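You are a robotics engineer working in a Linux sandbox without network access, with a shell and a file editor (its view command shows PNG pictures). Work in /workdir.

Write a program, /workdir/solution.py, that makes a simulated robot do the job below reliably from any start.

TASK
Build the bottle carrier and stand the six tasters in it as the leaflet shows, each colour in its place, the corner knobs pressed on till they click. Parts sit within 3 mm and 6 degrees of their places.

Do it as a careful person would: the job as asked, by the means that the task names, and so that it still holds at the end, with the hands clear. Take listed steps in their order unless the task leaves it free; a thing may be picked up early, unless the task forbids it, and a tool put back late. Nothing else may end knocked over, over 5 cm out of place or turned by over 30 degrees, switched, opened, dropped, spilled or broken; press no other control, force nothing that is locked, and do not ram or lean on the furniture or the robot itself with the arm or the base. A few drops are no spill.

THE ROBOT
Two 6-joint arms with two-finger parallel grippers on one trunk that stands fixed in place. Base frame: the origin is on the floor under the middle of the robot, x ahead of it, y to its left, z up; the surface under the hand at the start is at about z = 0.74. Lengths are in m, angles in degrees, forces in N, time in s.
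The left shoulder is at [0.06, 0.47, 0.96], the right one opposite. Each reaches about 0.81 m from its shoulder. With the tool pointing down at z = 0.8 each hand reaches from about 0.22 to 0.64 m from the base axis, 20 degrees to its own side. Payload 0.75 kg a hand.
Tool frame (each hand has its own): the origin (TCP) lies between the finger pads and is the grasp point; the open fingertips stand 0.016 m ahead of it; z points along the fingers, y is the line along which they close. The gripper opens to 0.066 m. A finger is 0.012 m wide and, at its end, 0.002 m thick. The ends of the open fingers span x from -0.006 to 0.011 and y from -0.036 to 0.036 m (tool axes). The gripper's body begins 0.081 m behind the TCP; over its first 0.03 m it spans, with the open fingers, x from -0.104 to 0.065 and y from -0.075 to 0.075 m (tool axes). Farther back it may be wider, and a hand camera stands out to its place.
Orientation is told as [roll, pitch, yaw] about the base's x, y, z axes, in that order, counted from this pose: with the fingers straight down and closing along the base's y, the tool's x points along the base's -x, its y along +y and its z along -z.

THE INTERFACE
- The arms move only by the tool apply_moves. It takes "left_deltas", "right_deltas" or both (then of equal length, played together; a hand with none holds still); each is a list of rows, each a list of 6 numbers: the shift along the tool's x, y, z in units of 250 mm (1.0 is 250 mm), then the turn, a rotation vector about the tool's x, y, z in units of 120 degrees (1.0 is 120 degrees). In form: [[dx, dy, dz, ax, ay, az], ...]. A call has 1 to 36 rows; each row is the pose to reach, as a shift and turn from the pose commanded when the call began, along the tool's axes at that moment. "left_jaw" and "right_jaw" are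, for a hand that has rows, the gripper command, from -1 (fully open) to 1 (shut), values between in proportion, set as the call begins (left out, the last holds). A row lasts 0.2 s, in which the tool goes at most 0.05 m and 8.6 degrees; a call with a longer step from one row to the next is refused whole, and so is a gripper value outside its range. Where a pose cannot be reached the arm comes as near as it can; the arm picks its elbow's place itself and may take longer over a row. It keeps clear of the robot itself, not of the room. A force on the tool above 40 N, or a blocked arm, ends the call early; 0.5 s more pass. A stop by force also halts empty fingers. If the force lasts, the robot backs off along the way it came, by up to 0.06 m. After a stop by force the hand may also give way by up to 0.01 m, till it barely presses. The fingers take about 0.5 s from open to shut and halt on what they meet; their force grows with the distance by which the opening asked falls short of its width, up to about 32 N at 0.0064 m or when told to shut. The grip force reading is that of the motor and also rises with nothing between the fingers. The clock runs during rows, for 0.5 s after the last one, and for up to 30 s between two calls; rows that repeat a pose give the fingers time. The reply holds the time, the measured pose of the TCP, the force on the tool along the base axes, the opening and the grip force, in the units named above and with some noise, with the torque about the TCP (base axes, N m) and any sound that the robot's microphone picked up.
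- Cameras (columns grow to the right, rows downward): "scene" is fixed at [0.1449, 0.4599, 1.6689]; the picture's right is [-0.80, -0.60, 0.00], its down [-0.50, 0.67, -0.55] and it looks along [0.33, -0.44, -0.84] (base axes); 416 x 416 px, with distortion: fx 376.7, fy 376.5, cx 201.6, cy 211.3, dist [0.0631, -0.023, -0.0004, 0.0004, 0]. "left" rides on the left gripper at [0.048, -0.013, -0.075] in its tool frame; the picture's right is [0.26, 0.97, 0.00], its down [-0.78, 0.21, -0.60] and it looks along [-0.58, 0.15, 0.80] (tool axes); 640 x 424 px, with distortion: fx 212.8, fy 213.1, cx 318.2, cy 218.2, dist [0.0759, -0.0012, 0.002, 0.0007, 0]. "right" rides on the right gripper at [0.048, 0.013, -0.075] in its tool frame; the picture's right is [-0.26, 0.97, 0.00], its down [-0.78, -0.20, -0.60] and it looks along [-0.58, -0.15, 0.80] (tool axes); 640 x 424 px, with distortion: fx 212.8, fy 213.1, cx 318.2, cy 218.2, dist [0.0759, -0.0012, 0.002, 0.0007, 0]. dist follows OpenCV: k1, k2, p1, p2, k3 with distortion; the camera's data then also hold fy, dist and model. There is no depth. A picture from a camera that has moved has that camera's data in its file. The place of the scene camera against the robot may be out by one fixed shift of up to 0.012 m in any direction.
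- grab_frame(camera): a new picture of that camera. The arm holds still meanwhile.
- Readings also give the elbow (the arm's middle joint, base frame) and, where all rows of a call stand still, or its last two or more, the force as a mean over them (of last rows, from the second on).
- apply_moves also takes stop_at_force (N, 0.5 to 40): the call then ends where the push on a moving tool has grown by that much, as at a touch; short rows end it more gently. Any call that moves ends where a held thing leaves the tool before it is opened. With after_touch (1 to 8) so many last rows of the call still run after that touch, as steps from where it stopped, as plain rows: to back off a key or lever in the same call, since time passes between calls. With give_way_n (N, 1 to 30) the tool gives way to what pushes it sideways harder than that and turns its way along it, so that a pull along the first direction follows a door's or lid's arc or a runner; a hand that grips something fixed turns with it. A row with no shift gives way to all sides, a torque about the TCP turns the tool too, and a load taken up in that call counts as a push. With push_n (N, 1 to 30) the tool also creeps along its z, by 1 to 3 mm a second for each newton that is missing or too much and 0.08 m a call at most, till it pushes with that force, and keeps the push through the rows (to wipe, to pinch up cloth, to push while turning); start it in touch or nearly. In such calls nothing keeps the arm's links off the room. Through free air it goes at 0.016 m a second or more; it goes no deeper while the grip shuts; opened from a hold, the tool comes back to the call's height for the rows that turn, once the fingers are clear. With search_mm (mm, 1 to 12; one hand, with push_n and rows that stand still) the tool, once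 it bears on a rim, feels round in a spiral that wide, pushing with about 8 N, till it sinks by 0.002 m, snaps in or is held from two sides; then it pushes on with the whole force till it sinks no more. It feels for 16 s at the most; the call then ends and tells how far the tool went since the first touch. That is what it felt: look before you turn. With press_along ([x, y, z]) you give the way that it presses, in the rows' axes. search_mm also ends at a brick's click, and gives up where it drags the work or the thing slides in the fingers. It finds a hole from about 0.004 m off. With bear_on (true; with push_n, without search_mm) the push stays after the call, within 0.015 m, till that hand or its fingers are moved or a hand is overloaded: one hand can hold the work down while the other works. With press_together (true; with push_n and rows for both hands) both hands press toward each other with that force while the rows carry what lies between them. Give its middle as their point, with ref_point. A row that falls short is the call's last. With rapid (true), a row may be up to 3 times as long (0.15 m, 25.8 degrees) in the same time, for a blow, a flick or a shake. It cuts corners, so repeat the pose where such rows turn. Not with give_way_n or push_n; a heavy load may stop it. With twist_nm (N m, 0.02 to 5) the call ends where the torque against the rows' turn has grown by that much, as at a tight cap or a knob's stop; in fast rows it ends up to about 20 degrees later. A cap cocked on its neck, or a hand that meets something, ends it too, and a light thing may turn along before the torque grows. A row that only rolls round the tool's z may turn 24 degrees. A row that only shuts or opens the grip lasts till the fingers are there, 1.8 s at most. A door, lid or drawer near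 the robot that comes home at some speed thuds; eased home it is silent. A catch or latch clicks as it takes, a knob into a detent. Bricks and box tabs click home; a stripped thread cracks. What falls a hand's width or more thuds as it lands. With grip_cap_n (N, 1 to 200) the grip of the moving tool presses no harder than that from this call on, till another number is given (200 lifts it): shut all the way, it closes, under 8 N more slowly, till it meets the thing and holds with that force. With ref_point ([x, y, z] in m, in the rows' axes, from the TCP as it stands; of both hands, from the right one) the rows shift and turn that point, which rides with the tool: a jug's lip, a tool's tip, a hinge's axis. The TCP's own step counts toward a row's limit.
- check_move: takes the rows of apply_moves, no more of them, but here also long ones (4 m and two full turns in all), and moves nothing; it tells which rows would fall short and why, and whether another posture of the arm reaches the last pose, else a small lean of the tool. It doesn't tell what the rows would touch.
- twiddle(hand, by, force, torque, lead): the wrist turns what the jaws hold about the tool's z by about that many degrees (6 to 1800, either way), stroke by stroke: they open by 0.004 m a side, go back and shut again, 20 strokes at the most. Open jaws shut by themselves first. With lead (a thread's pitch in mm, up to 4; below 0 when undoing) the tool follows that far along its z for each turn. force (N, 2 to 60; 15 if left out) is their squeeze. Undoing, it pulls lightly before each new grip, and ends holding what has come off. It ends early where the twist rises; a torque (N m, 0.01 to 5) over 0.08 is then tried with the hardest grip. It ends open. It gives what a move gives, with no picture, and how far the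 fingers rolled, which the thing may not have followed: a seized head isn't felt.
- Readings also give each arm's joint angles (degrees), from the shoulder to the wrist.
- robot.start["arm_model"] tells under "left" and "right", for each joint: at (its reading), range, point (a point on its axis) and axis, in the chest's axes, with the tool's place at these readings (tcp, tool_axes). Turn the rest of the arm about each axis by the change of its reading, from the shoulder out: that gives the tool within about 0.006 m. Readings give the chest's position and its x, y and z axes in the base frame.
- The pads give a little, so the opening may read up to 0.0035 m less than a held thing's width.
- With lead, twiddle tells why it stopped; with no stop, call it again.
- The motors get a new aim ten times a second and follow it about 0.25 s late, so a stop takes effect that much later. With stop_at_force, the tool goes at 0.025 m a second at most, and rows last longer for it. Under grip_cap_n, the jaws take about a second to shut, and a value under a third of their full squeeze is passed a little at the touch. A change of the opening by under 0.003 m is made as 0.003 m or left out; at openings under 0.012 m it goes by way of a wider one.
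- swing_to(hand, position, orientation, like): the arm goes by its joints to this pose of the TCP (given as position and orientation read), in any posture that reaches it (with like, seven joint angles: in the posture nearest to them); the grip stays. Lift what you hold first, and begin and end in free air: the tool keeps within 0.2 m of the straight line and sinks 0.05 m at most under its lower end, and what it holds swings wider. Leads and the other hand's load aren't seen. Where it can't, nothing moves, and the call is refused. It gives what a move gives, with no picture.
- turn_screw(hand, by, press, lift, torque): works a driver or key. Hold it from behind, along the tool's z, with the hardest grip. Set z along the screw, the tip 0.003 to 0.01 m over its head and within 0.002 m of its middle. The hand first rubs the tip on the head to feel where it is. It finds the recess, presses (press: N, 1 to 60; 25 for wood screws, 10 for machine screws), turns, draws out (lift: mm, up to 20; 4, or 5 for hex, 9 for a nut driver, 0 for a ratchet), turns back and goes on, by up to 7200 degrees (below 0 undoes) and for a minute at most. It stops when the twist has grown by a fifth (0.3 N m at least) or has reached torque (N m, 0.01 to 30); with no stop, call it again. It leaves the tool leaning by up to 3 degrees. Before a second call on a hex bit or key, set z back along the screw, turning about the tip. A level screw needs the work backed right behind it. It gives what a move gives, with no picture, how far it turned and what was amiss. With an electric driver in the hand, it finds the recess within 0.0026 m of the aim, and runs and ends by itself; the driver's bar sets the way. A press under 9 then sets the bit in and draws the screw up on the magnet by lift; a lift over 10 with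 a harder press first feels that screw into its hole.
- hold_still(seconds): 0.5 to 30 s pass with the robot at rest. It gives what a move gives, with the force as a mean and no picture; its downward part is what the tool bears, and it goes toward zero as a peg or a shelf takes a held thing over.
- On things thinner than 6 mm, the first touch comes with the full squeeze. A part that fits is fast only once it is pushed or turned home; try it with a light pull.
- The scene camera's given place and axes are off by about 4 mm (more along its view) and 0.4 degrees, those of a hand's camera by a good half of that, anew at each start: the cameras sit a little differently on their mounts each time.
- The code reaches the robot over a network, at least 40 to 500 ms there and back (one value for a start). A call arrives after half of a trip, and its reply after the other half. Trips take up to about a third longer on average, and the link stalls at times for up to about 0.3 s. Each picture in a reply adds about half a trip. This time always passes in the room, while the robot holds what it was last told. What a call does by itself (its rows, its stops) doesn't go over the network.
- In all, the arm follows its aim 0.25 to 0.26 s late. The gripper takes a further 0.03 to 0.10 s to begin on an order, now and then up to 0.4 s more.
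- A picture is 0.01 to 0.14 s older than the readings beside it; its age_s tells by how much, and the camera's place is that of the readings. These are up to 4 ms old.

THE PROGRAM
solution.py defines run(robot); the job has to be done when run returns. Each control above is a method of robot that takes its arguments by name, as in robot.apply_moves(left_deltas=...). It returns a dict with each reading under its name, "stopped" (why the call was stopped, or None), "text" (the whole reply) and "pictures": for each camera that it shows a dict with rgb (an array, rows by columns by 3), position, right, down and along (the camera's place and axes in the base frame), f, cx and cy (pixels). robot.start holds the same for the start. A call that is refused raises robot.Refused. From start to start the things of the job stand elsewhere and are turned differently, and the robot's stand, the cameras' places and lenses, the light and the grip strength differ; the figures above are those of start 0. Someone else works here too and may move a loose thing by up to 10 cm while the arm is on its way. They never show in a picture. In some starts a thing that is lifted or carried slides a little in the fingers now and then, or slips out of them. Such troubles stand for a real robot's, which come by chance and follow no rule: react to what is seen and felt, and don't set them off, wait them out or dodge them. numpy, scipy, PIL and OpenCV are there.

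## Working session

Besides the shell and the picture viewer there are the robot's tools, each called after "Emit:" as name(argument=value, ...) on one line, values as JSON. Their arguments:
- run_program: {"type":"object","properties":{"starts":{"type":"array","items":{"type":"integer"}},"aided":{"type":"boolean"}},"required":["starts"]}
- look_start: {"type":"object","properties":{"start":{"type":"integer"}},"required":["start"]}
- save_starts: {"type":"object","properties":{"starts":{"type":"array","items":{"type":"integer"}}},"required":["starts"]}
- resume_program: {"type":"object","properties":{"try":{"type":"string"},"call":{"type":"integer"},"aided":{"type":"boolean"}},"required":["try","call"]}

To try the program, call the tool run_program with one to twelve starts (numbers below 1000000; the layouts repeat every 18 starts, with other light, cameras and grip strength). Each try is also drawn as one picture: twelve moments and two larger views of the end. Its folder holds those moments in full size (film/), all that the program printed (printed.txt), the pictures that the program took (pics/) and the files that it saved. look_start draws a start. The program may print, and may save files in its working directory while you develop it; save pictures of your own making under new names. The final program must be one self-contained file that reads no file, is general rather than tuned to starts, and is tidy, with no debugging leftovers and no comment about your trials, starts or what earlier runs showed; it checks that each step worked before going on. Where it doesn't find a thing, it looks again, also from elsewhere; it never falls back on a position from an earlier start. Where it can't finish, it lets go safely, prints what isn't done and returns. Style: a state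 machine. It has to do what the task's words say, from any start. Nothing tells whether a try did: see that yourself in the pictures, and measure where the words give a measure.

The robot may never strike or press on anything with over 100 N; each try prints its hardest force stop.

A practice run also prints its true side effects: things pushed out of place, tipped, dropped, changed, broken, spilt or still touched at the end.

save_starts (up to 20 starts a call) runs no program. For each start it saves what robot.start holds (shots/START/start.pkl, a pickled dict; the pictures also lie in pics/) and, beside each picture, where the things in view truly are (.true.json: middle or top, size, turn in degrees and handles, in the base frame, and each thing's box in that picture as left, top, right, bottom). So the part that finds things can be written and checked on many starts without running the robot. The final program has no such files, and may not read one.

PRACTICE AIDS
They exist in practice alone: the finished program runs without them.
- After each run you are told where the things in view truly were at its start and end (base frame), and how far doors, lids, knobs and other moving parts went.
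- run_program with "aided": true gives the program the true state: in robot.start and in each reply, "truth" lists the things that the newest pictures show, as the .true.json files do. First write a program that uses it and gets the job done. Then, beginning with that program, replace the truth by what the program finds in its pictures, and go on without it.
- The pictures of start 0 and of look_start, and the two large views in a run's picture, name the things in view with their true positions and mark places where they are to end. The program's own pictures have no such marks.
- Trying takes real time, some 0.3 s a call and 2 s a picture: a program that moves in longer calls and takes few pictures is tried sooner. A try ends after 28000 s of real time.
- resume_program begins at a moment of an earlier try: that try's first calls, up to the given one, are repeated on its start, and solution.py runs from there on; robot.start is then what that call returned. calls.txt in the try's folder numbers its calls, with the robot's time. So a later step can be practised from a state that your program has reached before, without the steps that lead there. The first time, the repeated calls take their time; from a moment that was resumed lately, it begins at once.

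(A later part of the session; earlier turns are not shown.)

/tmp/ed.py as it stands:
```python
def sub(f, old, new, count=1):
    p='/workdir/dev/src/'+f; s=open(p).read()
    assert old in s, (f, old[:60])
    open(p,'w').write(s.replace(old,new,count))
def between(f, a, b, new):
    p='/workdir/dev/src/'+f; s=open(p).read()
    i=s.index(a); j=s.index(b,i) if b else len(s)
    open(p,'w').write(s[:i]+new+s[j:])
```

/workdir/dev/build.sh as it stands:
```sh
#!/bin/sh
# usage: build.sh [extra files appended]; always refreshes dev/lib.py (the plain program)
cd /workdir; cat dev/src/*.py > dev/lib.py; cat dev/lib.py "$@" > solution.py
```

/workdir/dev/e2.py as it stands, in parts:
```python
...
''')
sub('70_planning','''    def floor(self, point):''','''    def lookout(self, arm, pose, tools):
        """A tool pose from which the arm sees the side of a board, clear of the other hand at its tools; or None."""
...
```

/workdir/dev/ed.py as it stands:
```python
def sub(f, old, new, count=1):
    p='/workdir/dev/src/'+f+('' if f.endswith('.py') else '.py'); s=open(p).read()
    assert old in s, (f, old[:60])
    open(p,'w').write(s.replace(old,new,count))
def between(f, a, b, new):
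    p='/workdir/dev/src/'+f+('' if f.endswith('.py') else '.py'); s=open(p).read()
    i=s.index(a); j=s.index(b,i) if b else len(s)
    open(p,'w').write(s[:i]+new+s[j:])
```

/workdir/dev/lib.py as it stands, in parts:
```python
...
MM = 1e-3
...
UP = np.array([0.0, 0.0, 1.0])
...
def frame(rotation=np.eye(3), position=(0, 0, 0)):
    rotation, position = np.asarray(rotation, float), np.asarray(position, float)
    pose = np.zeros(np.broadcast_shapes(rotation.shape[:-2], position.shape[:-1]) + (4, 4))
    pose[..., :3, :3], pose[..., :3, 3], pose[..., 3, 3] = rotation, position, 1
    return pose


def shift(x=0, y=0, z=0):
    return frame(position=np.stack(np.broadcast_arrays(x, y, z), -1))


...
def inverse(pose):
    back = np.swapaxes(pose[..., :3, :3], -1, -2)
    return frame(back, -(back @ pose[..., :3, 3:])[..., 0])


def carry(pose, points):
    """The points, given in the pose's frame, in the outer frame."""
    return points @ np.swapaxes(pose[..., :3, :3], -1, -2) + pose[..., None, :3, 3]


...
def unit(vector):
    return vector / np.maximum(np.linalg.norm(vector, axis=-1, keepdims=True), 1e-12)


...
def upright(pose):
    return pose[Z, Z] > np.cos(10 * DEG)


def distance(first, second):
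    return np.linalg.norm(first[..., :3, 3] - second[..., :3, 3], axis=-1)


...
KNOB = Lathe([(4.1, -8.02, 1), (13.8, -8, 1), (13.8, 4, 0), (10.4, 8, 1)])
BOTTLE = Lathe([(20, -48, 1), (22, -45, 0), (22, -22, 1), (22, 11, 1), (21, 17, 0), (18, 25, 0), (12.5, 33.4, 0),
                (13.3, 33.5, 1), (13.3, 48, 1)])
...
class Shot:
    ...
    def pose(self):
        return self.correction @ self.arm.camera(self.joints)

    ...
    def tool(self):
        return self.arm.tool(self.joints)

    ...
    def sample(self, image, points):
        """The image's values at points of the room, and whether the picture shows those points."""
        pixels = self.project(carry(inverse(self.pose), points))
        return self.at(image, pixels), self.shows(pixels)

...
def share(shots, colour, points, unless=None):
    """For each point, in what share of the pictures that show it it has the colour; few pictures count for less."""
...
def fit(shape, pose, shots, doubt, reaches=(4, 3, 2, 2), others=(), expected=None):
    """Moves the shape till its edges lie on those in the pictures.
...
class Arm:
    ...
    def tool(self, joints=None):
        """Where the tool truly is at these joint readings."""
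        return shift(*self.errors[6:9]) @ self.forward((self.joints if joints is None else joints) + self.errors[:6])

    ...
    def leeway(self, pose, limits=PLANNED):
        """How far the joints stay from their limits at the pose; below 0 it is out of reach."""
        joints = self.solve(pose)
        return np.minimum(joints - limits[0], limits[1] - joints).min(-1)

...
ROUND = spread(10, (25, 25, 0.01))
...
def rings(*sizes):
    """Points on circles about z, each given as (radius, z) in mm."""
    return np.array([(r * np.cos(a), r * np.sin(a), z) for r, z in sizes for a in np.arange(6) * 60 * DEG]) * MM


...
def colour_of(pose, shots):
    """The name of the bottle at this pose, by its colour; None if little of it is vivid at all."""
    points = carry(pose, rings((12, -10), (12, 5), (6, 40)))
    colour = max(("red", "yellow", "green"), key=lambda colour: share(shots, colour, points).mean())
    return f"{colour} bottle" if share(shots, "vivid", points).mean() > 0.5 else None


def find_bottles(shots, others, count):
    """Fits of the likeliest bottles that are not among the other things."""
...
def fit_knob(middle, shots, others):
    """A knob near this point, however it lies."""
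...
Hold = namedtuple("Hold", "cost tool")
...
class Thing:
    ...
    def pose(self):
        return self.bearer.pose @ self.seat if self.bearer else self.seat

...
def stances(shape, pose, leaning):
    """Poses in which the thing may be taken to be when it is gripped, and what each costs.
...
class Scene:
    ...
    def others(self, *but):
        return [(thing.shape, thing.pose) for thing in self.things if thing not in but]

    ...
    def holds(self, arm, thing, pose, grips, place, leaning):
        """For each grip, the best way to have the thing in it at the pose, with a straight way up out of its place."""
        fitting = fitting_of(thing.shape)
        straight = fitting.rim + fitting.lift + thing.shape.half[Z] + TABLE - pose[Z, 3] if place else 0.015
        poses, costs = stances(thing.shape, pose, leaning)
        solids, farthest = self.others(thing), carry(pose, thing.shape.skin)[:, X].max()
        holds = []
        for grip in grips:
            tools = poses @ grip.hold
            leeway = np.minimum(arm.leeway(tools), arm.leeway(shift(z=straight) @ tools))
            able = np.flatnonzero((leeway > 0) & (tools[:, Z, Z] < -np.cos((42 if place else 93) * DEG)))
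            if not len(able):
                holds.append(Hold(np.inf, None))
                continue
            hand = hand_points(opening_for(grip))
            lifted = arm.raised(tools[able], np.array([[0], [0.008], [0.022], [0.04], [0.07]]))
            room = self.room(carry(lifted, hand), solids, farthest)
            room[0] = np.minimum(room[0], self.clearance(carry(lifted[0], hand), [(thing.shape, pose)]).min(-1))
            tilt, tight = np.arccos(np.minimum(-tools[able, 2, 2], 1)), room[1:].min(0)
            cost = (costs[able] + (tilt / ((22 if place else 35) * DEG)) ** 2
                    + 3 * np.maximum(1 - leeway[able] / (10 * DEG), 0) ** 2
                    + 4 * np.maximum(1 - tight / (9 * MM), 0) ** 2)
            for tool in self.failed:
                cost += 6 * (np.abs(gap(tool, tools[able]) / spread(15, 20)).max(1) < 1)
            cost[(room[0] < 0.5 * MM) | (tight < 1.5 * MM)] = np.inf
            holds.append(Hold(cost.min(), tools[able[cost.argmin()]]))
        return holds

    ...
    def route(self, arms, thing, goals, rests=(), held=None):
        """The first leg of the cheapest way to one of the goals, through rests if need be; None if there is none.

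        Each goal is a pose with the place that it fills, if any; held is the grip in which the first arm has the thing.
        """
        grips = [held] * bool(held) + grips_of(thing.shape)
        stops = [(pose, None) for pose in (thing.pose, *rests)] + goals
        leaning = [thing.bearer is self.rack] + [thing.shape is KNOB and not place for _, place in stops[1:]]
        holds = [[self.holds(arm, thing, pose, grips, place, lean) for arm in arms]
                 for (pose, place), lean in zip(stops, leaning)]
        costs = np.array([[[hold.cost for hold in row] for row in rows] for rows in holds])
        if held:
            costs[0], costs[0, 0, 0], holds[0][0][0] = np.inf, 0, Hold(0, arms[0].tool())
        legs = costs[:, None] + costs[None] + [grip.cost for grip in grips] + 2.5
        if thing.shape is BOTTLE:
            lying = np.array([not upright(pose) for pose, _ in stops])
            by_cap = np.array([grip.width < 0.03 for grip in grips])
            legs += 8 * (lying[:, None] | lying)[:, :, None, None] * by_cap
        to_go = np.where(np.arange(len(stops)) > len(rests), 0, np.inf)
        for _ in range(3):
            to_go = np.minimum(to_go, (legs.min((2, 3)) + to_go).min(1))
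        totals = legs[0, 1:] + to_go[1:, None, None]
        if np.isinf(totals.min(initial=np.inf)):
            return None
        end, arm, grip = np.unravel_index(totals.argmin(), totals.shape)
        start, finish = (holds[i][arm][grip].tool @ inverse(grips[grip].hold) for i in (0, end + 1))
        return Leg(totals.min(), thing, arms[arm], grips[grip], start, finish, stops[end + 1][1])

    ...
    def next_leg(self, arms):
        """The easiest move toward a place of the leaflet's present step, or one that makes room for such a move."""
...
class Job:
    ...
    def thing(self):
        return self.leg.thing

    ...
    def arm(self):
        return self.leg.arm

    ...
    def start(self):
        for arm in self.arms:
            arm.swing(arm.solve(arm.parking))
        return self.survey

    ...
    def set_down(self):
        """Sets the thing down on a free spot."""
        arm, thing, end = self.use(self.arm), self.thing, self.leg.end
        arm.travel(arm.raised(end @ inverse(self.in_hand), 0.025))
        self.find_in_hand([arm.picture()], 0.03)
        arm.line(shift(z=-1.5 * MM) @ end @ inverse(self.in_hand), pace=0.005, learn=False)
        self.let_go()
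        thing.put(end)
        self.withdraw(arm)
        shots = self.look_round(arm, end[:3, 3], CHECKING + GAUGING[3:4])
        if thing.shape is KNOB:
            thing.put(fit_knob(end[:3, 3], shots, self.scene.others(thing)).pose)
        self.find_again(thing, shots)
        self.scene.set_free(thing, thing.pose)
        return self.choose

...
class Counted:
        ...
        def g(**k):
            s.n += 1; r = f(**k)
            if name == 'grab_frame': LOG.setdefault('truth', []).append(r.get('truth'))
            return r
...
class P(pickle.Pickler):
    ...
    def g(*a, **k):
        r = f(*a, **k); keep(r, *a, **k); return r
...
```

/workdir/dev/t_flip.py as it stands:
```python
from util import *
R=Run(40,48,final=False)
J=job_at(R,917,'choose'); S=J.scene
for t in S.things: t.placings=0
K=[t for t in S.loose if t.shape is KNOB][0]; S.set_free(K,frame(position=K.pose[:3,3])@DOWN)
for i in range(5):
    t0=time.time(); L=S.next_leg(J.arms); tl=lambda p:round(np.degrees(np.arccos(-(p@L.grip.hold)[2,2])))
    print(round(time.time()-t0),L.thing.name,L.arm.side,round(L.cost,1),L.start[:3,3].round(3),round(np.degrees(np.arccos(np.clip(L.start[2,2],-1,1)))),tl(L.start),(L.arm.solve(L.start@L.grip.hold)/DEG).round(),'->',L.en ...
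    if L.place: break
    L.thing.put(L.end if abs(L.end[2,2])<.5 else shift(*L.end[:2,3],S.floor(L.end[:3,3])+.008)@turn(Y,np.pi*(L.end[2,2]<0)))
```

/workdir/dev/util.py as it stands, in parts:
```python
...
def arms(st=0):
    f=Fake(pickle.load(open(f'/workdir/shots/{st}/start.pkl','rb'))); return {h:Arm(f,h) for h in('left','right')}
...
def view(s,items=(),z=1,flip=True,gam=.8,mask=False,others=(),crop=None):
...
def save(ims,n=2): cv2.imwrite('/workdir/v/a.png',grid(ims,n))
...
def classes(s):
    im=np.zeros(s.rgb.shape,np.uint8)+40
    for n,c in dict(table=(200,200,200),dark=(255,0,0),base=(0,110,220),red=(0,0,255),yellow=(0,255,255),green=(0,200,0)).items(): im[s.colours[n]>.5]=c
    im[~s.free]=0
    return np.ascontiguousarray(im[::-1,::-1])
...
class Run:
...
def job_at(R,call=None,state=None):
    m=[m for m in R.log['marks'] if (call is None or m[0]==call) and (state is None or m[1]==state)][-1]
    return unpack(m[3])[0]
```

```bash
cd /workdir/dev; cat src/60_finding.py
```

```text
# ---------------------------------------------------------------- finding things

FLAT = spread((20, 20, 1), (0.3, 0.3, 5))
ROUND = spread(10, (25, 25, 0.01))


def peaks(merit, size, count):
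    """Indices of the highest local maxima."""
    tops = np.argwhere(merit >= ndimage.maximum_filter(merit, size))
    return tops[np.argsort(-merit[tuple(tops.T)])[:count]]


def slab_guesses(shots, slab, colours, count=3, others=()):
    """Poses at which a patch of the slab's size and colours lies on the table, apart from the other things."""
    step, half = 5 * MM, slab.high[0]
    grid = table_grid(step, half[2])[:, :, 0]
    inner = np.minimum(sum(share(shots, colour, grid) for colour in colours), 1)
    for shape, pose in others:
        inner[shape.clearance(carry(inverse(pose), grid)) < 0.02] = 0
    table = share(shots, "table", grid)
    x, y = np.meshgrid(span(0.22, step), span(0.22, step), indexing="ij")
    yaws, merit = np.arange(0, np.pi, 5 * DEG), []
    for yaw in yaws:
        out = np.maximum(np.abs(x * np.cos(yaw) + y * np.sin(yaw)) - half[0],
                         np.abs(y * np.cos(yaw) - x * np.sin(yaw)) - half[1])
        inside, around = (cv2.filter2D(image, -1, mask / mask.sum(), borderType=cv2.BORDER_CONSTANT)
                          for image, mask in ((inner, out < 0), (table, (out > 0) & (out < 0.025))))
        merit.append(inside * np.sqrt(np.maximum(around, 0)))
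    return [on_table(*grid[i, j, :2], yaws[k]) for k, i, j in peaks(np.array(merit), (9, 11, 11), count)]


def fit_base_loosely(shot, guesses=()):
    """The base in one picture of a camera whose pose may be off by some degrees.

    The best fits so far are jolted and fitted anew, to get them off edges that are only nearly right.
    """
    doubt, eye, mask = spread(20, 5), shot.pose[:3, 3], shot.only("base")
    guesses = [*guesses, *(guess @ turn(Z, angle) for guess in slab_guesses([shot], BASE, ("base",))
                           for angle in span(25 * DEG, 25 * DEG))]
    fits = [fit(BASE, fit(BASE, guess, [mask], doubt, (16, 10, 6)).pose, [shot], doubt, (8, 5, 3, 2))
            for guess in guesses]
    for count in range(90):
        fits.sort(key=merit_of, reverse=True)
        if fits[0].score > 0.82 and fits[0].count > 200 and count > 8:
            break
        pose, jolt = fits[min(CHANCE.geometric(0.5), len(fits)) - 1].pose, CHANCE.normal(size=7) * CHANCE.uniform(0.3, 1.5)
        pose = shift(*0.05 * jolt[6] * (pose[:3, 3] - eye)) @ pose @ motion(jolt[:6] * spread(3, 2.5))
        fits.append(fit(BASE, pose, [shot], doubt, (10, 6, 4, 2, 2)))
    return best_of(fits)


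def find_base(shots):
    """Where the base stands, roughly; None unless one picture shows it clearly or two agree on it."""
    for guess in slab_guesses(shots, BASE, ("base",)):
        headings = []
        for shot in clearest(shots, BASE, guess, 3)[::-1]:
            found = fit_base_loosely(shot)
            if found.score > 0.7 and found.count > 150 and distance(found.pose, guess) < 0.09 and upright(found.pose):
                if found.score > 0.82 or any(abs(np.sin(heading(found.pose) - other)) < 0.1 for other in headings):
                    return on_table(*guess[:2, 3], heading(found.pose))
                headings.append(heading(found.pose))
    return None


def find_rack(shots, rack):
    """The rack, given as one shape with the boards in it."""
    fits = []
    for guess, half_turns in product(slab_guesses(shots, RACK, ("wood", "base", "dark"), 2), (0, 1)):
        guess = guess @ turn(Z, half_turns * np.pi)
        views = clearest(shots, rack, guess, 4)
        axes = {X: span(16 * MM, 4 * MM), Y: span(24 * MM, 2 * MM), 5: span(4.5 * DEG, 1.5 * DEG)}
        fits.append(fit(rack, search(rack, guess, views, axes)[0], views, FLAT))
    return best_of(fits)


def find_tray(shots, others):
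    """The tray, by its colour; where glare has washed that out, by its edges alone."""
    def fits(guess):
        views = clearest(shots, TRAY, guess, 8)
        return [fit(TRAY, guess @ turn(Z, angle), views, FLAT, (14, 10, 7, 5, 3, 2)) for angle in (0, np.pi / 2)]

    found = best_of(sum(map(fits, slab_guesses(shots, TRAY, ("wood", "vivid"), 3, others)), []))
    if found.score < 0.7:
        found = best_of([found, *fits(find_moved(TRAY, found.pose, clearest(shots, TRAY, found.pose, 5), others).pose)])
    return found


def table_outline(shots):
    """The corners of the table top, as far as the arms can work on it."""
    grid = table_grid(4 * MM, 0)[:, :, 0]
    grey = ndimage.binary_opening(share(shots, "table", grid, unless="vivid") > 0.5, np.ones((3, 3)))
    labels, _ = ndimage.label(grey)
    large = np.bincount(labels.ravel())[labels] > 150
    return cv2.convexHull(grid[grey & large][:, :2].astype(np.float32))[:, 0].astype(float)


def inside(outline, points):
    """How far within the convex outline the points lie."""
    inward = unit(np.roll(outline, -1, 0) - outline)[:, ::-1] * [-1, 1]
    return (points[..., :2] @ inward.T - (outline * inward).sum(1)).min(-1)


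def rings(*sizes):
    """Points on circles about z, each given as (radius, z) in mm."""
    return np.array([(r * np.cos(a), r * np.sin(a), z) for r, z in sizes for a in np.arange(6) * 60 * DEG]) * MM


def axes_at(*slopes, step):
    """Directions all round, at these angles from straight up; all in degrees."""
    return [(turn(Z, yaw * DEG) @ turn(Y, slope * DEG))[:3, 2]
            for slope in slopes for yaw in range(0, 360 if slope % 180 else 1, step)]


def fit_bottle(guess, shots, others=()):
    """A bottle near the guess; a lying one is tried both ways round."""
    views = clearest(shots, BOTTLE, guess, 7)
    masks = [shot.only("vivid") for shot in views]
    rough = [fit(BOTTLE.plain, guess @ turn(X, flip), masks, ROUND, (10, 6, 4), others).pose
             for flip in ((0,) if upright(guess) else (0, np.pi))]
    return best_of(fit(BOTTLE, pose @ shift(z=slip), views, ROUND, (4, 3, 2), others)
                   for pose, slip in product(rough, span(4 * MM, 4 * MM)))


def colour_of(pose, shots):
    """The name of the bottle at this pose, by its colour; None if little of it is vivid at all."""
    points = carry(pose, rings((12, -10), (12, 5), (6, 40)))
    colour = max(("red", "yellow", "green"), key=lambda colour: share(shots, colour, points).mean())
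    return f"{colour} bottle" if share(shots, "vivid", points).mean() > 0.5 else None


def find_bottles(shots, others, count):
    """Fits of the likeliest bottles that are not among the other things."""
    step = 6 * MM
    grid = table_grid(step, np.arange(0, 0.125, step), 0.3)
    evidence = share(shots, "vivid", grid) ** 2
    core = rings((15, -30), (15, -15), (15, 0), (15, 14), (7, 28), (7, 42))
    shell = rings((30, -25), (30, 5), (22, 42), (8, -55), (8, 57))
    found, taken, others = [], list(others), list(others)
    for _ in range(count + 3):
        if len(found) == count:
            break
        for shape, pose in taken:
            evidence[shape.clearance(carry(inverse(pose), grid)) < step] = 0
        smooth = ndimage.uniform_filter(evidence, 3)
        middles, trials = grid[smooth >= 0.75 * smooth.max()], []
        for axis in axes_at(0, 68, 90, 102, step=15):
            within, around = (ndimage.map_coordinates(
                evidence, ((middles[:, None] + carry(along(axis, 0 * UP), points) - grid[0, 0, 0]) / step).T,
                order=1).mean(0) for points in (core, shell))
            merit = within - 0.6 * around
            trials.append((merit.max(), along(axis, middles[merit.argmax()])))
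        guess = max(trials, key=lambda trial: trial[0])[1]
        bottle = fit_bottle(guess, shots, others)
        taken = [(BOTTLE, guess), (BOTTLE, bottle.pose)]
        if bottle.score > 0.45 and colour_of(bottle.pose, shots):
            found.append(bottle)
            others.append((BOTTLE, bottle.pose))
    return found


def open_views(shots, shape, pose, others, count):
    """The clearest of the pictures in which none of the other things hides the shape's middle."""
    views = [shot for shot in shots if not hidden(pose[None, :3, 3], shot.pose[:3, 3], others)[0]]
    return clearest(views or shots, shape, pose, count)


def hover(shape, pose, others):
    """How far the shape is from touching the table or one of the other things."""
    points = carry(pose, shape.skin)
    return min([points[:, 2].min() - TABLE]
               + [other.clearance(carry(inverse(place), points)).min() for other, place in others])


def right_side_up(pose, shots):
    """From 1, where all pictures show a knob's hole on the side that this pose has it on, to -1, where none does."""
    votes = []
    for shot in shots:
        facing = unit(shot.pose[:3, 3] - pose[:3, 3]) @ pose[:3, Z]
        face = np.sign(facing) * KNOB.half[Z] / MM
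        light, shown = shot.sample(shot.light, carry(pose, rings((1, face), (8, face))))
        if shown.all() and abs(facing) > 0.4:
            votes.append(np.sign(facing * (light[:6].mean() - 0.55 * np.median(light[6:].mean(1)))))
    return np.mean(votes) if votes else 0


def fit_knob(middle, shots, others):
    """A knob near this point, however it lies."""
    near = [(shape, pose) for shape, pose in others if shape.clearance(carry(inverse(pose), middle[None])) < 0.04]
    views = open_views(shots, KNOB, frame(position=middle), [other for other in others if other[0] is not TRAY], 6)
    masks = [shot.only("dark") for shot in views]
    middle = fit(KNOB.plain, frame(position=middle), masks, spread(10, 0.01), (10, 6)).pose[:3, 3]

    def merit(found):
        return found.score + 0.06 * right_side_up(found.pose, views) - 40 * abs(hover(KNOB, found.pose, near))

    rough = [fit(KNOB.plain, along(axis, middle), masks, spread(10, (4, 4, 0.01)), (6, 4))
             for axis in axes_at(0, 35, 90, step=30)]
    rough = sorted((fit(KNOB, found.pose, views, ROUND, (4, 3)) for found in rough), key=merit)
    flips = turn(X, np.array([0, np.pi]))
    flat = [fit(KNOB, shift(*middle) @ flip, views, spread(5, (1, 1, 0.01)), (5, 4, 3, 2), near) for flip in flips]
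    return max(flat + [fit(KNOB, found.pose @ flip, views, ROUND, (3, 2, 2), near)
                       for found in rough[-3:] for flip in flips], key=merit)


def find_knobs(shots, others, outline, count):
    """Fits of the likeliest knobs that are not among the other things."""
    grid = table_grid(3 * MM, np.arange(8, 24, 5) * MM, 0.3)
    dark = share(shots, "dark", grid, unless="vivid")
    merit = ndimage.uniform_filter(dark, (7, 7, 1)) - 0.8 * ndimage.uniform_filter(dark, (17, 17, 1))
    merit[inside(outline, grid) < 0] = 0
    found = []
    for middle in grid[tuple(peaks(merit, 7, count + 8).T)]:
        known = others + [(KNOB, knob.pose) for knob in found]
        if len(found) < count and all(shape.clearance(carry(inverse(pose), middle[None]))[0] > 3 * MM
                                      for shape, pose in known if shape is not TRAY):
            knob = fit_knob(middle, shots, others)
            if knob.score > 0.5:
                found.append(knob)
    return found


def refit(shape, pose, shots, doubt, others=(), enough=0.7):
    """A thing that should be near the pose; it is sought a little farther where it doesn't show clearly there."""
    found = fit(shape, pose, shots, doubt, (5, 3, 2, 2), others)
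    if found.score < enough:
        axes = {X: span(10 * MM, MM), Y: span(10 * MM, MM), 5: span(min(1.5 * doubt[5], 6 * DEG), DEG)}
        found = best_of([found] + [fit(shape, guess, shots, doubt, others=others)
                                   for guess in search(shape, pose, shots, axes, others)])
    return found


def find_moved(shape, pose, shots, others):
    """A thing that has been pushed along the table from the pose."""
    axes = {X: span(0.12, 4 * MM), Y: span(0.12, 4 * MM)}
    guesses = [search(shape, pose @ turn(Z, yaw), shots, axes, best=1)[0] for yaw in span(42 * DEG, 3 * DEG)]
    return best_of(fit(shape, guess, shots, FLAT, (6, 4, 2, 2), others) for guess in guesses)


def find_seated(shape, seat, shots, others):
    """A part in its place; it counts as sitting higher only where that fits better."""
    doubt = spread((0.6, 0.6, 4), (0.7, 3, 0.5)) if shape in BOARDS else spread((2, 2, 4), (2, 2, 0.01))
    axes = {Z: np.arange(3, 62) * MM, 4: span(15 * DEG * (shape in BOARDS), DEG)}
    seated, *higher = (fit(shape, pose, shots, doubt, (3, 2, 2), others)
                       for pose in (seat, *search(shape, seat, shots, axes, others, 4)))
    if shape is BOTTLE:
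        seated = fit(shape, seat, shots, spread((4, 4, 0.3), (0.1, 0.1, 0.01)), (7, 5, 3, 2, 2), others)
    return best_of(higher) if best_of(higher).score > seated.score + 0.04 else seated


def between_pads(pose):
    """The nearest pose, in the tool frame, in which a thing's middle plane is that of the fingers."""
    return shift(pose[X, 3], 0, pose[Z, 3]) @ turn(Y, np.arctan2(-pose[X, Z], -pose[Z, Z])) @ DOWN


def fit_held(shape, in_hand, shots, others, margin):
    """The held thing, in the tool frame of the first picture's arm.

    It counts as having slid or pivoted where that fits better by the margin.
    """
    tool = shots[0].tool
    pads, held = tool @ PAD, Group([(shape, inverse(PAD) @ between_pads(in_hand))])
    doubt = spread((3, 0.15, 5), (0.3, 6, 0.15)) if shape in BOARDS else spread((3, 0.4, 5), (2, 6, 0.01))
    if len(shots) > 1:
        still = fit(held, pads, shots, np.minimum(doubt, spread(1, 1)), (3, 2, 2), others)
        axes = {X: span(8 * MM, 2 * MM), Z: span(16 * MM, MM), 4: span(24 * DEG, DEG)}
        rough = search(held, pads, shots[1:], axes, others, 4)
    else:
        still = fit(held, pads, shots, np.minimum(doubt, spread(0.1, 0.05)), (2,), others)
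        rough = sorted((fit(held, shift(z=-slide) @ pads @ turn(Y, pivot), shots, doubt, (4,), others, pads)
                        for slide, pivot in product((0, 5 * MM, 10 * MM), span(15 * DEG, 3 * DEG))), key=merit_of)
        rough = [found.pose for found in rough[-6:]]
    found = best_of(fit(held, pose, shots, doubt, (3, 2, 2), others, pads) for pose in rough)
    if found.score < still.score + margin:
        if len(shots) == 1:
            return still._replace(pose=in_hand)
        found = still
    return found._replace(pose=inverse(tool) @ found.pose @ held.members[0][1])
```

```bash
cd /workdir/dev; cat src/30_vision.py
```

```text
# ---------------------------------------------------------------- pictures and shape fitting

Fit = namedtuple("Fit", "pose score count information")
BINS = 12
# Hues, and the saturation from which each of them counts as the colour of a bottle.
VIVID = (5, 12, 16, 20, 33, 36, 41, 47, 55, 70, 160, 170), (0.22, 0.45, 0.55, 1, 1, 0.55, 0.42, 0.33, 0.26, 0.2, 0.16, 1)


def table_grid(step, heights, left=0.66):
    """Points at these heights over the part of the table that the arms can work on, indexed by x, y and height."""
    axes = np.arange(0.16, 0.80, step), np.arange(-0.56, left, step), TABLE + np.atleast_1d(heights)
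    return np.stack(np.meshgrid(*axes, indexing="ij"), -1)


class Shot:
    """A picture of a hand camera, with the arm's joints and opening at that moment."""

    def __init__(self, arm, picture, joints):
        self.arm, self.joints, self.opening = arm, joints, arm.opening
        self.rgb = cv2.convertScaleAbs(np.ascontiguousarray(picture["rgb"]), alpha=arm.gain)
        self.size = np.array(self.rgb.shape[1::-1])
        self.focal = np.array([picture["f"], picture.get("fy", picture["f"])])
        self.centre = np.array([picture["cx"], picture["cy"]]) - 0.45
        self.lens = np.array(picture.get("dist", np.zeros(5)), float)
        self.correction, self.screens = np.eye(4), []

    @property
    def pose(self):
        return self.correction @ self.arm.camera(self.joints)

    @property
    def tool(self):
        return self.arm.tool(self.joints)

    @cached_property
    def light(self):
        return (self.rgb.astype(np.float32) / 255) ** 2.2

    @cached_property
    def free(self):
        """Where the fingers don't cover the picture."""
        covered = np.zeros(self.rgb.shape[:2], np.uint8)
        for corners, side in product(FINGER, (-1, 1)):
            corners = (corners + [0, self.opening / 2, 0]) * [1, side, 1]
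            points = np.linspace(corners[:, None], corners[None], 5).reshape(-1, 3)
            points = carry(inverse(self.arm.mount), points)
            hull = cv2.convexHull(self.project(points[points[:, 2] > 5 * MM]).astype(np.float32))
            cv2.fillConvexPoly(covered, np.round(hull).astype(np.int32), 1)
        return cv2.dilate(covered, np.ones((11, 11), np.uint8)) == 0

    @cached_property
    def colours(self):
        """Masks of the colours that matter, judged against the table's grey."""
        rgb = cv2.GaussianBlur(self.rgb.astype(np.float32), (0, 0), 0.7) + 1
        seen, shown = self.sample(rgb, table_grid(0.01, 0))
        grey = seen[shown & (seen.min(-1) > 0.8 * seen.max(-1)) & (seen.max(-1) > 100)]
        white = np.median(grey, axis=0) if len(grey) > 40 else np.full(3, 190)
        hue, saturation, value = cv2.split(cv2.cvtColor(rgb / white.astype(np.float32), cv2.COLOR_RGB2HSV))
        hue = np.where(hue > 330, hue - 360, hue)
        vivid = (value > 0.3) & (saturation > np.interp(hue, *VIVID))
        return {"vivid": vivid, "red": vivid & (hue < 20), "yellow": vivid & (hue > 33) & (hue < 47),
                "green": vivid & (hue > 85),
                "base": (hue > 18) & (hue < 35) & (saturation > 0.24) & (saturation < 0.7) & (value > 0.62),
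                "wood": (hue > 30) & (hue < 65) & (saturation > 0.1) & (value > 0.6) & ~vivid,
                "dark": np.clip((0.85 - value) / 0.35, 0, 1) * (saturation * value < 0.3) * ~vivid,
                "table": (saturation < np.interp(value, (0.8, 1.05), (0.13, 0.06))) & (value > 0.55)}

    def only(self, colour):
        """The same picture with nothing left in it but the mask of one colour."""
        plain = copy(self)
        plain.light = cv2.GaussianBlur(self.colours[colour].astype(np.float32), (0, 0), 1.5)[..., None].repeat(3, 2)
        return plain

    def project(self, points):
        """Pixels of points given in the camera's frame."""
        depth = np.maximum(points[..., 2], MM)
        x, y = np.clip(points[..., 0] / depth, -6, 6), np.clip(points[..., 1] / depth, -6, 6)
        k1, k2, p1, p2, k3 = self.lens
        r = np.minimum(x * x + y * y, 6)
        scale = 1 + r * (k1 + r * (k2 + r * k3))
        return np.stack([x * scale + 2 * p1 * x * y + p2 * (r + 2 * x * x),
                         y * scale + 2 * p2 * x * y + p1 * (r + 2 * y * y)], -1) * self.focal + self.centre

    def shows(self, pixels, border=4):
        inside = ((pixels > border) & (pixels < self.size - 1 - border)).all(-1)
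        return inside & self.at(self.free, pixels)

    def at(self, image, pixels):
        index = np.clip(np.rint(pixels).astype(int), 0, self.size - 1)
        return image[index[..., 1], index[..., 0]]

    def sample(self, image, points):
        """The image's values at points of the room, and whether the picture shows those points."""
        pixels = self.project(carry(inverse(self.pose), points))
        return self.at(image, pixels), self.shows(pixels)

    def contour(self, shape, pose, others=()):
        """The shape's visible edge points, with their pixels and normals in the picture."""
        local = inverse(self.pose) @ pose
        eye = inverse(local)[:3, 3]
        points, tangents = shape.outline(eye)
        pixels = self.project(carry(local, points))
        step = self.project(carry(local, points + 0.1 * MM * tangents)) - pixels
        keep = np.flatnonzero(self.shows(pixels) & (np.linalg.norm(step, axis=1) > 0.02))
        keep = keep[~shape.hides(points[keep], eye)]
        keep = keep[~hidden(carry(pose, points[keep]), self.pose[:3, 3], [*others, *self.screens])]
        return points[keep], pixels[keep], unit(step[keep])[:, ::-1] * [-1, 1]

    def edges_near(self, pixels, normals, reach):
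        """How far along its normal the likeliest edge lies from each pixel, and how clear it is (0 to 1)."""
        steps = np.arange(-reach - 1, reach + 1.01, 0.5)
        profile = 0
        for aside in (-1.5, 0, 1.5):
            grid = (pixels + aside * normals[:, ::-1] * [-1, 1])[:, None] + steps[:, None] * normals[:, None]
            profile = profile + cv2.remap(self.light, grid.astype(np.float32), None, cv2.INTER_CUBIC,
                                          borderMode=cv2.BORDER_REPLICATE) / 3
        slope = np.linalg.norm(profile[:, 2:] - profile[:, :-2], axis=2)
        slope *= 9 / (profile.mean((1, 2))[:, None] + 0.02) ** 0.55
        before, middle, after = slope[:, :-2], slope[:, 1:-1], slope[:, 2:]
        steps = steps[2:-2]
        merit = np.minimum(middle, 1.5) * np.exp(-0.5 * (steps / (0.6 * reach)) ** 2)
        merit *= (middle >= before) & (middle > after)
        best = np.arange(len(pixels)), merit.argmax(1)
        fine = 0.25 * (before - after)[best] / np.minimum((before - 2 * middle + after)[best], -1e-6)
        return steps[best[1]] + np.clip(fine, -0.5, 0.5), np.minimum(middle[best], 1) * (merit[best] > 0)

    @cached_property
    def edge_maps(self):
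        """For each direction of the normal, how much nearer each pixel is to such an edge than its surroundings."""
        image = self.rgb.astype(np.float32)
        dx, dy = cv2.Sobel(image, -1, 1, 0) / 4, cv2.Sobel(image, -1, 0, 1) / 4
        xx, xy, yy = (dx * dx).sum(2), (dx * dy).sum(2), (dy * dy).sum(2)
        size, angle = np.sqrt(xx + yy), 0.5 * np.arctan2(2 * xy, xx - yy)
        strength = size / (size + 20) * self.free
        maps = [cv2.GaussianBlur((strength * np.cos(angle - k * np.pi / BINS) ** 12).astype(np.float32), (0, 0), 1.2)
                for k in range(BINS)]
        return np.array([image - 0.6 * cv2.blur(image, (21, 21)) for image in maps], np.float16)


def share(shots, colour, points, unless=None):
    """For each point, in what share of the pictures that show it it has the colour; few pictures count for less."""
    total, count = 0, 0.5
    for shot in shots:
        pixels = shot.project(carry(inverse(shot.pose), points))
        shown = shot.shows(pixels) & ~shot.at(shot.colours[unless], pixels) if unless else shot.shows(pixels)
        total, count = total + shot.at(shot.colours[colour], pixels) * shown, count + shown
    return total / count


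def fit(shape, pose, shots, doubt, reaches=(4, 3, 2, 2), others=(), expected=None):
    """Moves the shape till its edges lie on those in the pictures.

    doubt tells how far, in its own axes, the shape may be from the expected pose.
    """
    expected = pose if expected is None else expected
    probes = motion(np.vstack([np.zeros(6), 1e-5 * np.eye(6)]))
    cameras = [inverse(shot.pose) for shot in shots]
    for reach in reaches:
        views = []
        for shot, camera in zip(shots, cameras):
            points, pixels, normals = shot.contour(shape, pose, others)
            if len(points):
                offsets, clarity = shot.edges_near(pixels, normals, reach)
                views.append((shot, camera, points, normals, pixels + offsets[:, None] * normals, clarity))
        if not views:
            return Fit(pose, 0.0, 0, np.zeros((6, 6)))
        clarity = np.concatenate([view[-1] for view in views])
        play = np.concatenate([shape.play(points) * shot.focal[0] / carry(camera @ pose, points)[:, Z]
                               for shot, camera, points, *_ in views])
        scatter = np.hypot(0.22 * reach, play)
        for _ in range(3):
            misses = np.hstack([((shot.project(carry(camera @ pose @ probes, points)) - goals) * normals).sum(-1)
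                                for shot, camera, points, normals, goals, _ in views])
            slopes = (misses[1:] - misses[0]) / 1e-5
            weighted = slopes * clarity * 0.44 ** 2 / (scatter ** 2 + misses[0] ** 2)
            information = weighted @ slopes.T
            pull = weighted @ misses[0] + gap(expected, pose) / doubt ** 2
            pose = pose @ motion(-np.linalg.solve(information + np.diag(doubt ** -2), pull))
    return Fit(pose, (clarity * (np.abs(misses[0]) < np.hypot(0.9, play))).mean(), len(clarity), information)


def search(shape, pose, shots, axes, others=(), best=3):
    """The likeliest poses on a grid about this one; axes maps each axis of a motion to its trial values."""
    grid = np.zeros([len(values) for values in axes.values()] + [6])
    for axis, values in zip(axes, np.meshgrid(*axes.values(), indexing="ij")):
        grid[..., axis] = values
    poses = pose @ motion(grid.reshape(-1, 6))
    merit = np.zeros(len(poses))
    for shot in shots:
        points, _, normals = shot.contour(shape, pose, others)
        every = max(1, len(points) // 200)
        points, normals = points[::every], normals[::every]
        bins = np.rint(np.arctan2(normals[:, 1], normals[:, 0]) / np.pi * BINS).astype(int) % BINS
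        pixels = shot.project(carry(inverse(shot.pose) @ poses, points))
        index = np.clip(np.rint(pixels).astype(int), 0, shot.size - 1)
        merit += every * (shot.edge_maps[bins, index[..., 1], index[..., 0]] * shot.shows(pixels)).sum(1, float)
    peaks = np.flatnonzero(merit >= ndimage.maximum_filter(merit.reshape(grid.shape[:-1]), 3).ravel())
    return poses[peaks[np.argsort(-merit[peaks])[:best]]]


def span(limit, step):
    count = round(limit / step)
    return np.arange(-count, count + 1) * step


def merit_of(found):
    return found.score * found.count / (found.count + 30)


def best_of(fits):
    return max(fits, key=merit_of)


def clearest(shots, shape, pose, count):
    """The pictures that show the most of the shape."""
    def seen(shot):
        return shot.sample(shot.free, carry(pose, shape.skin))[1].mean() ** 2 / distance(shot.pose, pose)
    return sorted(shots, key=seen)[-count:]
```

```bash
cd /workdir/dev; cat > t_tmp.py <<'E'
from util import *
R=Run(41,66,final=False); J=job_at(R,621,'set_down'); K=J.thing; end=J.leg.end
shots=[R[i] for i in (217,218,219)]; oth=J.scene.others(K)
f=fit_knob(end[:3,3],shots,oth); g=fit(KNOB,end,shots,ROUND,(5,3,2,2),oth)
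print(f.score,f.pose[:3,2:].T,g.score,g.pose[:3,2:].T)
ims=[view(s,[(KNOB,g.pose)],z=2,crop=(320,300)) for s in shots]+[classes(shots[0])[60:360,160:480]]
R=Run(41,45,final=False); J=job_at(R,1030,'pick'); B=J.thing
for i in (327,328):
    s=R[i]; ims+=[cv2.resize(view(s),(320,300)),cv2.resize(classes(s),(320,300))]
    pts=carry(B.pose, rings((12, -10), (12, 5), (6, 40))); print({c:share([s],c,pts).mean().round(2) for c in ('red','yellow','green','vivid')}); print(s.sample(s.rgb,pts)[0][::3],s.arm.gain)
save(ims,4)
E
OMP_NUM_THREADS=1 python t_tmp.py
```

```text
0.46160832 [[-0.   -0.    1.  ]
 [ 0.4  -0.29  0.74]] 0.902317 [[-0.01  1.    0.03]
 [ 0.4  -0.29  0.75]]
{'red': np.float64(0.0), 'yellow': np.float64(0.0), 'green': np.float64(0.0), 'vivid': np.float64(0.59)}
[[252 249 185]
 [249 247 184]
 [251 241 159]
 [247 230 132]
 [238 208  94]
 [244 220 111]] 1.0406091370558375
{'red': np.float64(0.0), 'yellow': np.float64(0.0), 'green': np.float64(0.0), 'vivid': np.float64(0.56)}
[[235 234 175]
 [231 228 173]
 [235 229 163]
 [232 225 151]
 [226 198  96]
 [222 196 100]] 1.0406091370558375
```

View /workdir/v/a.png

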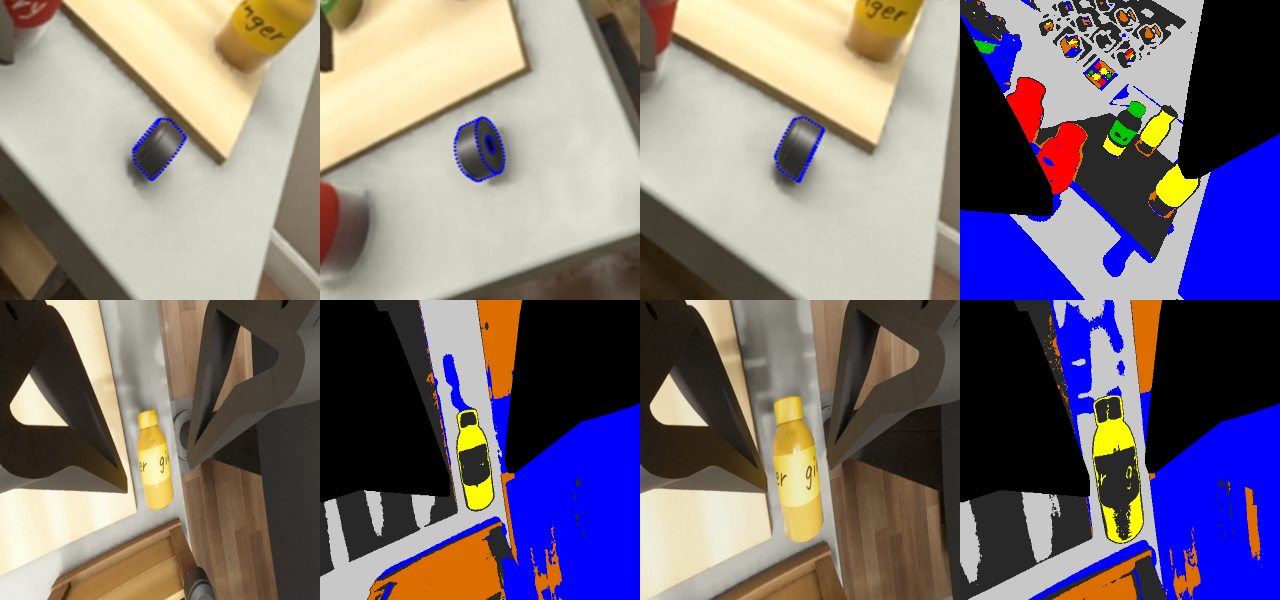

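```bash
cd /workdir/dev; python - <<'E'
from ed import *
between('60_finding','def colour_of(','def find_bottles(','''def colour_of(pose, shots):
    """The name of the bottle at this pose, by its colour; None if too little of it has one."""
    points = carry(pose, rings((12, -10), (12, 5), (6, 40)))
    most, colour = max((share(shots, colour, points).mean(), colour) for colour in ("red", "yellow", "green"))
    return f"{colour} bottle" if most > 0.1 and share(shots, "vivid", points).mean() > 0.5 else None


''')
sub('60_finding','''def fit_knob(middle, shots, others):
    """A knob near this point, however it lies."""
''','''def fit_knob(guess, shots, others):
    """A knob near the guess, however it lies."""
    middle = guess[:3, 3]
''')
sub('60_finding','''    return max(flat + [fit(KNOB, found.pose @ flip, views, ROUND, (3, 2, 2), near)
                       for found in rough[-3:] for flip in flips], key=merit)''','''    aslant = [fit(KNOB, found.pose @ flip, views, ROUND, (3, 2, 2), near) for found in rough[-3:] for flip in flips]
    return max([fit(KNOB, guess, views, ROUND, (5, 3, 2, 2), near), *flat, *aslant], key=merit)''')
sub('60_finding','knob = fit_knob(middle, shots, others)','knob = fit_knob(frame(position=middle), shots, others)')
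sub('80_job','fit_knob(end[:3, 3], shots,','fit_knob(end, shots,')
sub('70_planning','''        """For each grip, the best way to have the thing in it at the pose, with a straight way up out of its place."""
''','''        """For each grip, the best way to have the thing in it at the pose, with a straight way up out of its place.

        A spot where the thing is yet to be set down has to be in reach even if it lands a little beyond it.
        """
''')
sub('70_planning','''        poses, costs = stances(thing.shape, pose, leaning)
''','''        astray = unit(pose[:3, 3] - arm.shoulder) * 8 * MM * (not place and distance(pose, thing.pose) > 0)
        poses, costs = stances(thing.shape, pose, leaning)
''')
sub('70_planning','arm.leeway(shift(z=straight) @ tools))','arm.leeway(shift(*astray + straight * UP) @ tools))')
E
./build.sh; cat hook.py >> lib.py; cat > t_tmp.py <<'E'
from util import *
R=Run(41,66,final=False)
for call in (613,687,710,995):
    J=job_at(R,call,'choose'); S=J.scene
    if call==613: print([(t.pose[:3,3],t.pose[2,2]) for t in S.loose if t.shape is KNOB])
    t0=time.time(); L=S.next_leg(J.arms); tl=lambda p:round(np.degrees(np.arccos(np.clip(p[2,2],-1,1))))
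    print(call,round(time.time()-t0),L.arm.side[0],'cost %.1f'%L.cost,(L.start[:3,3]*1e3).round(),tl(L.thing.pose),'tool',180-tl(L.start@L.grip.hold),'->',(L.end[:3,3]*1e3).round(),tl(L.end),'tool',180-tl(L.end@L.grip.hold),'PLACE' if L.place else '')
E
OMP_NUM_THREADS=1 python t_tmp.py; cat t_plan3.py
```

```text
[(array([ 0.64, -0.14,  0.76]), np.float64(0.9995770395764375)), (array([ 0.65, -0.04,  0.75]), np.float64(-0.9999614177789051))]
613 41 r cost 25.3 [646. -35. 748.] 179 tool 48 -> [ 400. -290.  754.] 90 tool 42 
687 39 r cost 17.3 [ 402. -291.  754.] 89 tool 1 -> [ 400. -290.  754.] 90 tool 2 
710 26 r cost 12.8 [401. -20. 748.] 1 tool 8 -> [400. -20. 748.] 0 tool 8 
995 13 r cost 16.8 [ 643. -137.  758.] 2 tool 32 -> [400. -20. 754.] 30 tool 2 
from util import *
def sim(st):
    S,L,Rr=world(st); A=[L,Rr]; out=[]; t0=time.time()
    try:
        for k in range(5):
            path,bl=S.base_path(L,Rr)
            if not bl: break
            leg=S.way_aside(A,bl,[(BASE,p) for p in path]); leg.thing.put(leg.end); out.append(f'aside:{leg.thing.name[:3]}{leg.cost:.0f}')
        S.base.put(path[-1]); out.append(str((S.base.pose[:2,3]*1e3).round())+f'{heading(S.base.pose)/DEG:.0f}')
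        if (S.base.pose[:3,3]-Rr.shoulder)@S.base.pose[:3,Y]<0: S.base.put(S.base.pose@turn(Z,np.pi))
        for k in range(45):
            if not S.vacant: break
            leg=S.next_leg(A); t=leg.thing
            if t.shape in BOARDS:
                q=S.stand(leg.arm,t,leg.grip); out.append('NONE' if q is None else 'k' if distance(q,t.pose)<.06 else 't')
            tilt=np.degrees(np.arccos(-leg.grip.hold[2,2]))
            out.append(f"{t.name[0]}{leg.arm.side[0].upper()}{leg.cost:.0f}/{tilt:.0f}{'' if leg.place else '~'}")
            t.put(leg.end if t.shape is not KNOB or leg.place or leg.end[2,2]<.5 else frame(position=[*leg.end[:2,3],S.floor(leg.end[:3,3])+.008]),S.base if leg.place else None,leg.place)
    except Trouble as e:
        out.append('TROUBLE '+str(e)); open(f'/workdir/dev/stuck{st}.pkl','wb').write(pack((S,None)))
    return f'{st} {time.time()-t0:.0f}s '+' '.join(out)
from multiprocessing import Pool
if __name__=='__main__':
    for r in Pool(2).imap(sim,[int(a) for a in sys.argv[1:]] or [s for s in range(18) if s not in(12,)]): print(r,flush=True)
```

```bash
cd /workdir/dev; python - <<'E'
from ed import *
between('70_planning','        stops = [(pose, None) for pose in (thing.pose, *rests)] + goals','        if thing.shape is BOTTLE:\n            lying','''        stops = [(pose, None) for pose in (thing.pose, *rests)] + goals

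        def holds_at(pose, place, leaning):
            return [self.holds(arm, thing, pose, grips, place, leaning) for arm in arms]

        taking = [holds_at(thing.pose, None, thing.bearer is self.rack)] + [holds_at(*stop, False) for stop in stops[1:]]
        if held:
            taking[0] = [[Hold(np.inf, None)] * len(grips) for _ in arms]
            taking[0][0][0] = Hold(0, arms[0].tool())
        leaving = [holds_at(pose, place, True) if thing.shape is KNOB and upright(pose) and not place else holds
                   for (pose, place), holds in zip(stops, taking)]
        first, last = (np.array([[[hold.cost for hold in row] for row in rows] for rows in holds])
                       for holds in (taking, leaving))
        legs = first[:, None] + last[None] + [grip.cost for grip in grips] + 2.5
''')
sub('70_planning','''        start, finish = (holds[i][arm][grip].tool @ inverse(grips[grip].hold) for i in (0, end + 1))
''','''        start, finish = (holds[arm][grip].tool @ inverse(grips[grip].hold) for holds in (taking[0], leaving[end + 1]))
''')
E
./build.sh; cat hook.py >> lib.py; OMP_NUM_THREADS=1 python t_tmp.py; OMP_NUM_THREADS=1 python t_flip.py
```

```text
[(array([ 0.64, -0.14,  0.76]), np.float64(0.9995770395764375)), (array([ 0.65, -0.04,  0.75]), np.float64(-0.9999614177789051))]
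613 48 r cost 25.3 [646. -35. 748.] 179 tool 48 -> [ 400. -290.  754.] 90 tool 42 
687 46 r cost 17.3 [ 402. -291.  754.] 89 tool 1 -> [ 400. -290.  754.] 90 tool 2 
710 42 r cost 13.5 [401. -20. 748.] 1 tool 8 -> [400. -20. 748.] 0 tool 8 
995 19 r cost 17.2 [ 643. -137.  758.] 2 tool 32 -> [400. -20. 754.] 30 tool 2 
30 knob right 35.1 [ 0.65 -0.04  0.75] 180 48 [ 39.  68.  47. -24.  17.  27.] -> [ 0.58 -0.17  0.76] 90 42 None
27 knob right 22.8 [ 0.58 -0.17  0.76] 90 28 [  21.   67.   37.   26.   78. -122.] -> [ 0.56 -0.05  0.75] 90 26 None
26 knob right 16.1 [ 0.56 -0.05  0.75] 90 35 [ 36.  55.  68.  27.  26. 151.] -> [ 0.4  -0.02  0.75] 90 35 None
28 knob left 9.2 [ 0.4  -0.02  0.75] 90 51 [-69.  62.  59.  53.  63. -99.] -> [0.38 0.21 0.82] 0 40 Place(step=7, name='knob', x=-83.5, y=-57, z=68.5, yaw=0)
```

```bash
cd /workdir/dev; OMP_NUM_THREADS=1 timeout 570 python t_plan3.py 2>&1 | sed -E 's/ [tk] / /g; s/(e|s|l)L[0-9]+\/[0-9]+ //g'
```

```text
0 116s [360.  40.]-0 kR3/8 kR3/8 kR4/24 kR11/88~ kR9/40 rR3/8 yR3/16 gR4/24 gR2/0 yR2/0 rR3/8
1 148s [360.  40.]4 kR2/0 kR3/8 kR8/32 gR2/0~ kR3/8 rR3/8 yR3/16 gR4/24 gR2/0 rL3/8 yR15/129~ yR8/48~ yR3/0
2 59s [360.  40.]-178 kR2/0 kR3/8 kR3/8 kR13/24~ kR5/32 rR3/8 yR3/16 gR4/24 gR2/0 yR2/0 rR3/8
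3 170s [340.  60.]97 kR2/0 kR3/0 kR7/32 kR7/40 gR3/8 rR4/24 yR11/16 rR2/0 TROUBLE there is no way to bring a yellow bottle to its place
4 63s [360.  40.]68 kR2/0 kR3/0 kR4/24 kR5/32 gR2/0 yR3/8 rR4/24 yR3/8 gR4/24 rR13/120~ rR8/48~ rR2/0
5 71s [420.  80.]6 kR2/0 kR4/24 kR5/24 kR9/24~ kL4/16 rR4/24 yR5/32 gR5/0~ gL3/8 gR4/24 yR4/24 rR5/32
6 37s [360.  50.]62 kR2/0 kR2/0 kR5/32 kR6/32 gR2/0 yR3/8 rR4/24 rR2/0 yR3/8 gL3/16
7 48s [400.  30.]-3 kR3/0 kR3/8 kR3/16 kR7/40 rR3/16 yR4/16 gR5/24 yR3/8 rR3/16 gR3/16
8 179s aside:gre3 [360.  40.]3 kR2/0 kR4/24 kR8/56~ kR3/8 kR18/72~ kR5/32 rR3/8 yR3/16 gR4/24 rR3/8 gR8/48~ gR2/0 yR12/111~ yR8/48~ yR3/0
9 132s [400. 100.]-1 kR2/0 kL3/16 kL4/0 kR4/24 rR5/32 gR5/0~ gL3/8 yR6/32 gR3/16 rR7/40 yR11/93~ yR9/48~ yL3/8
```

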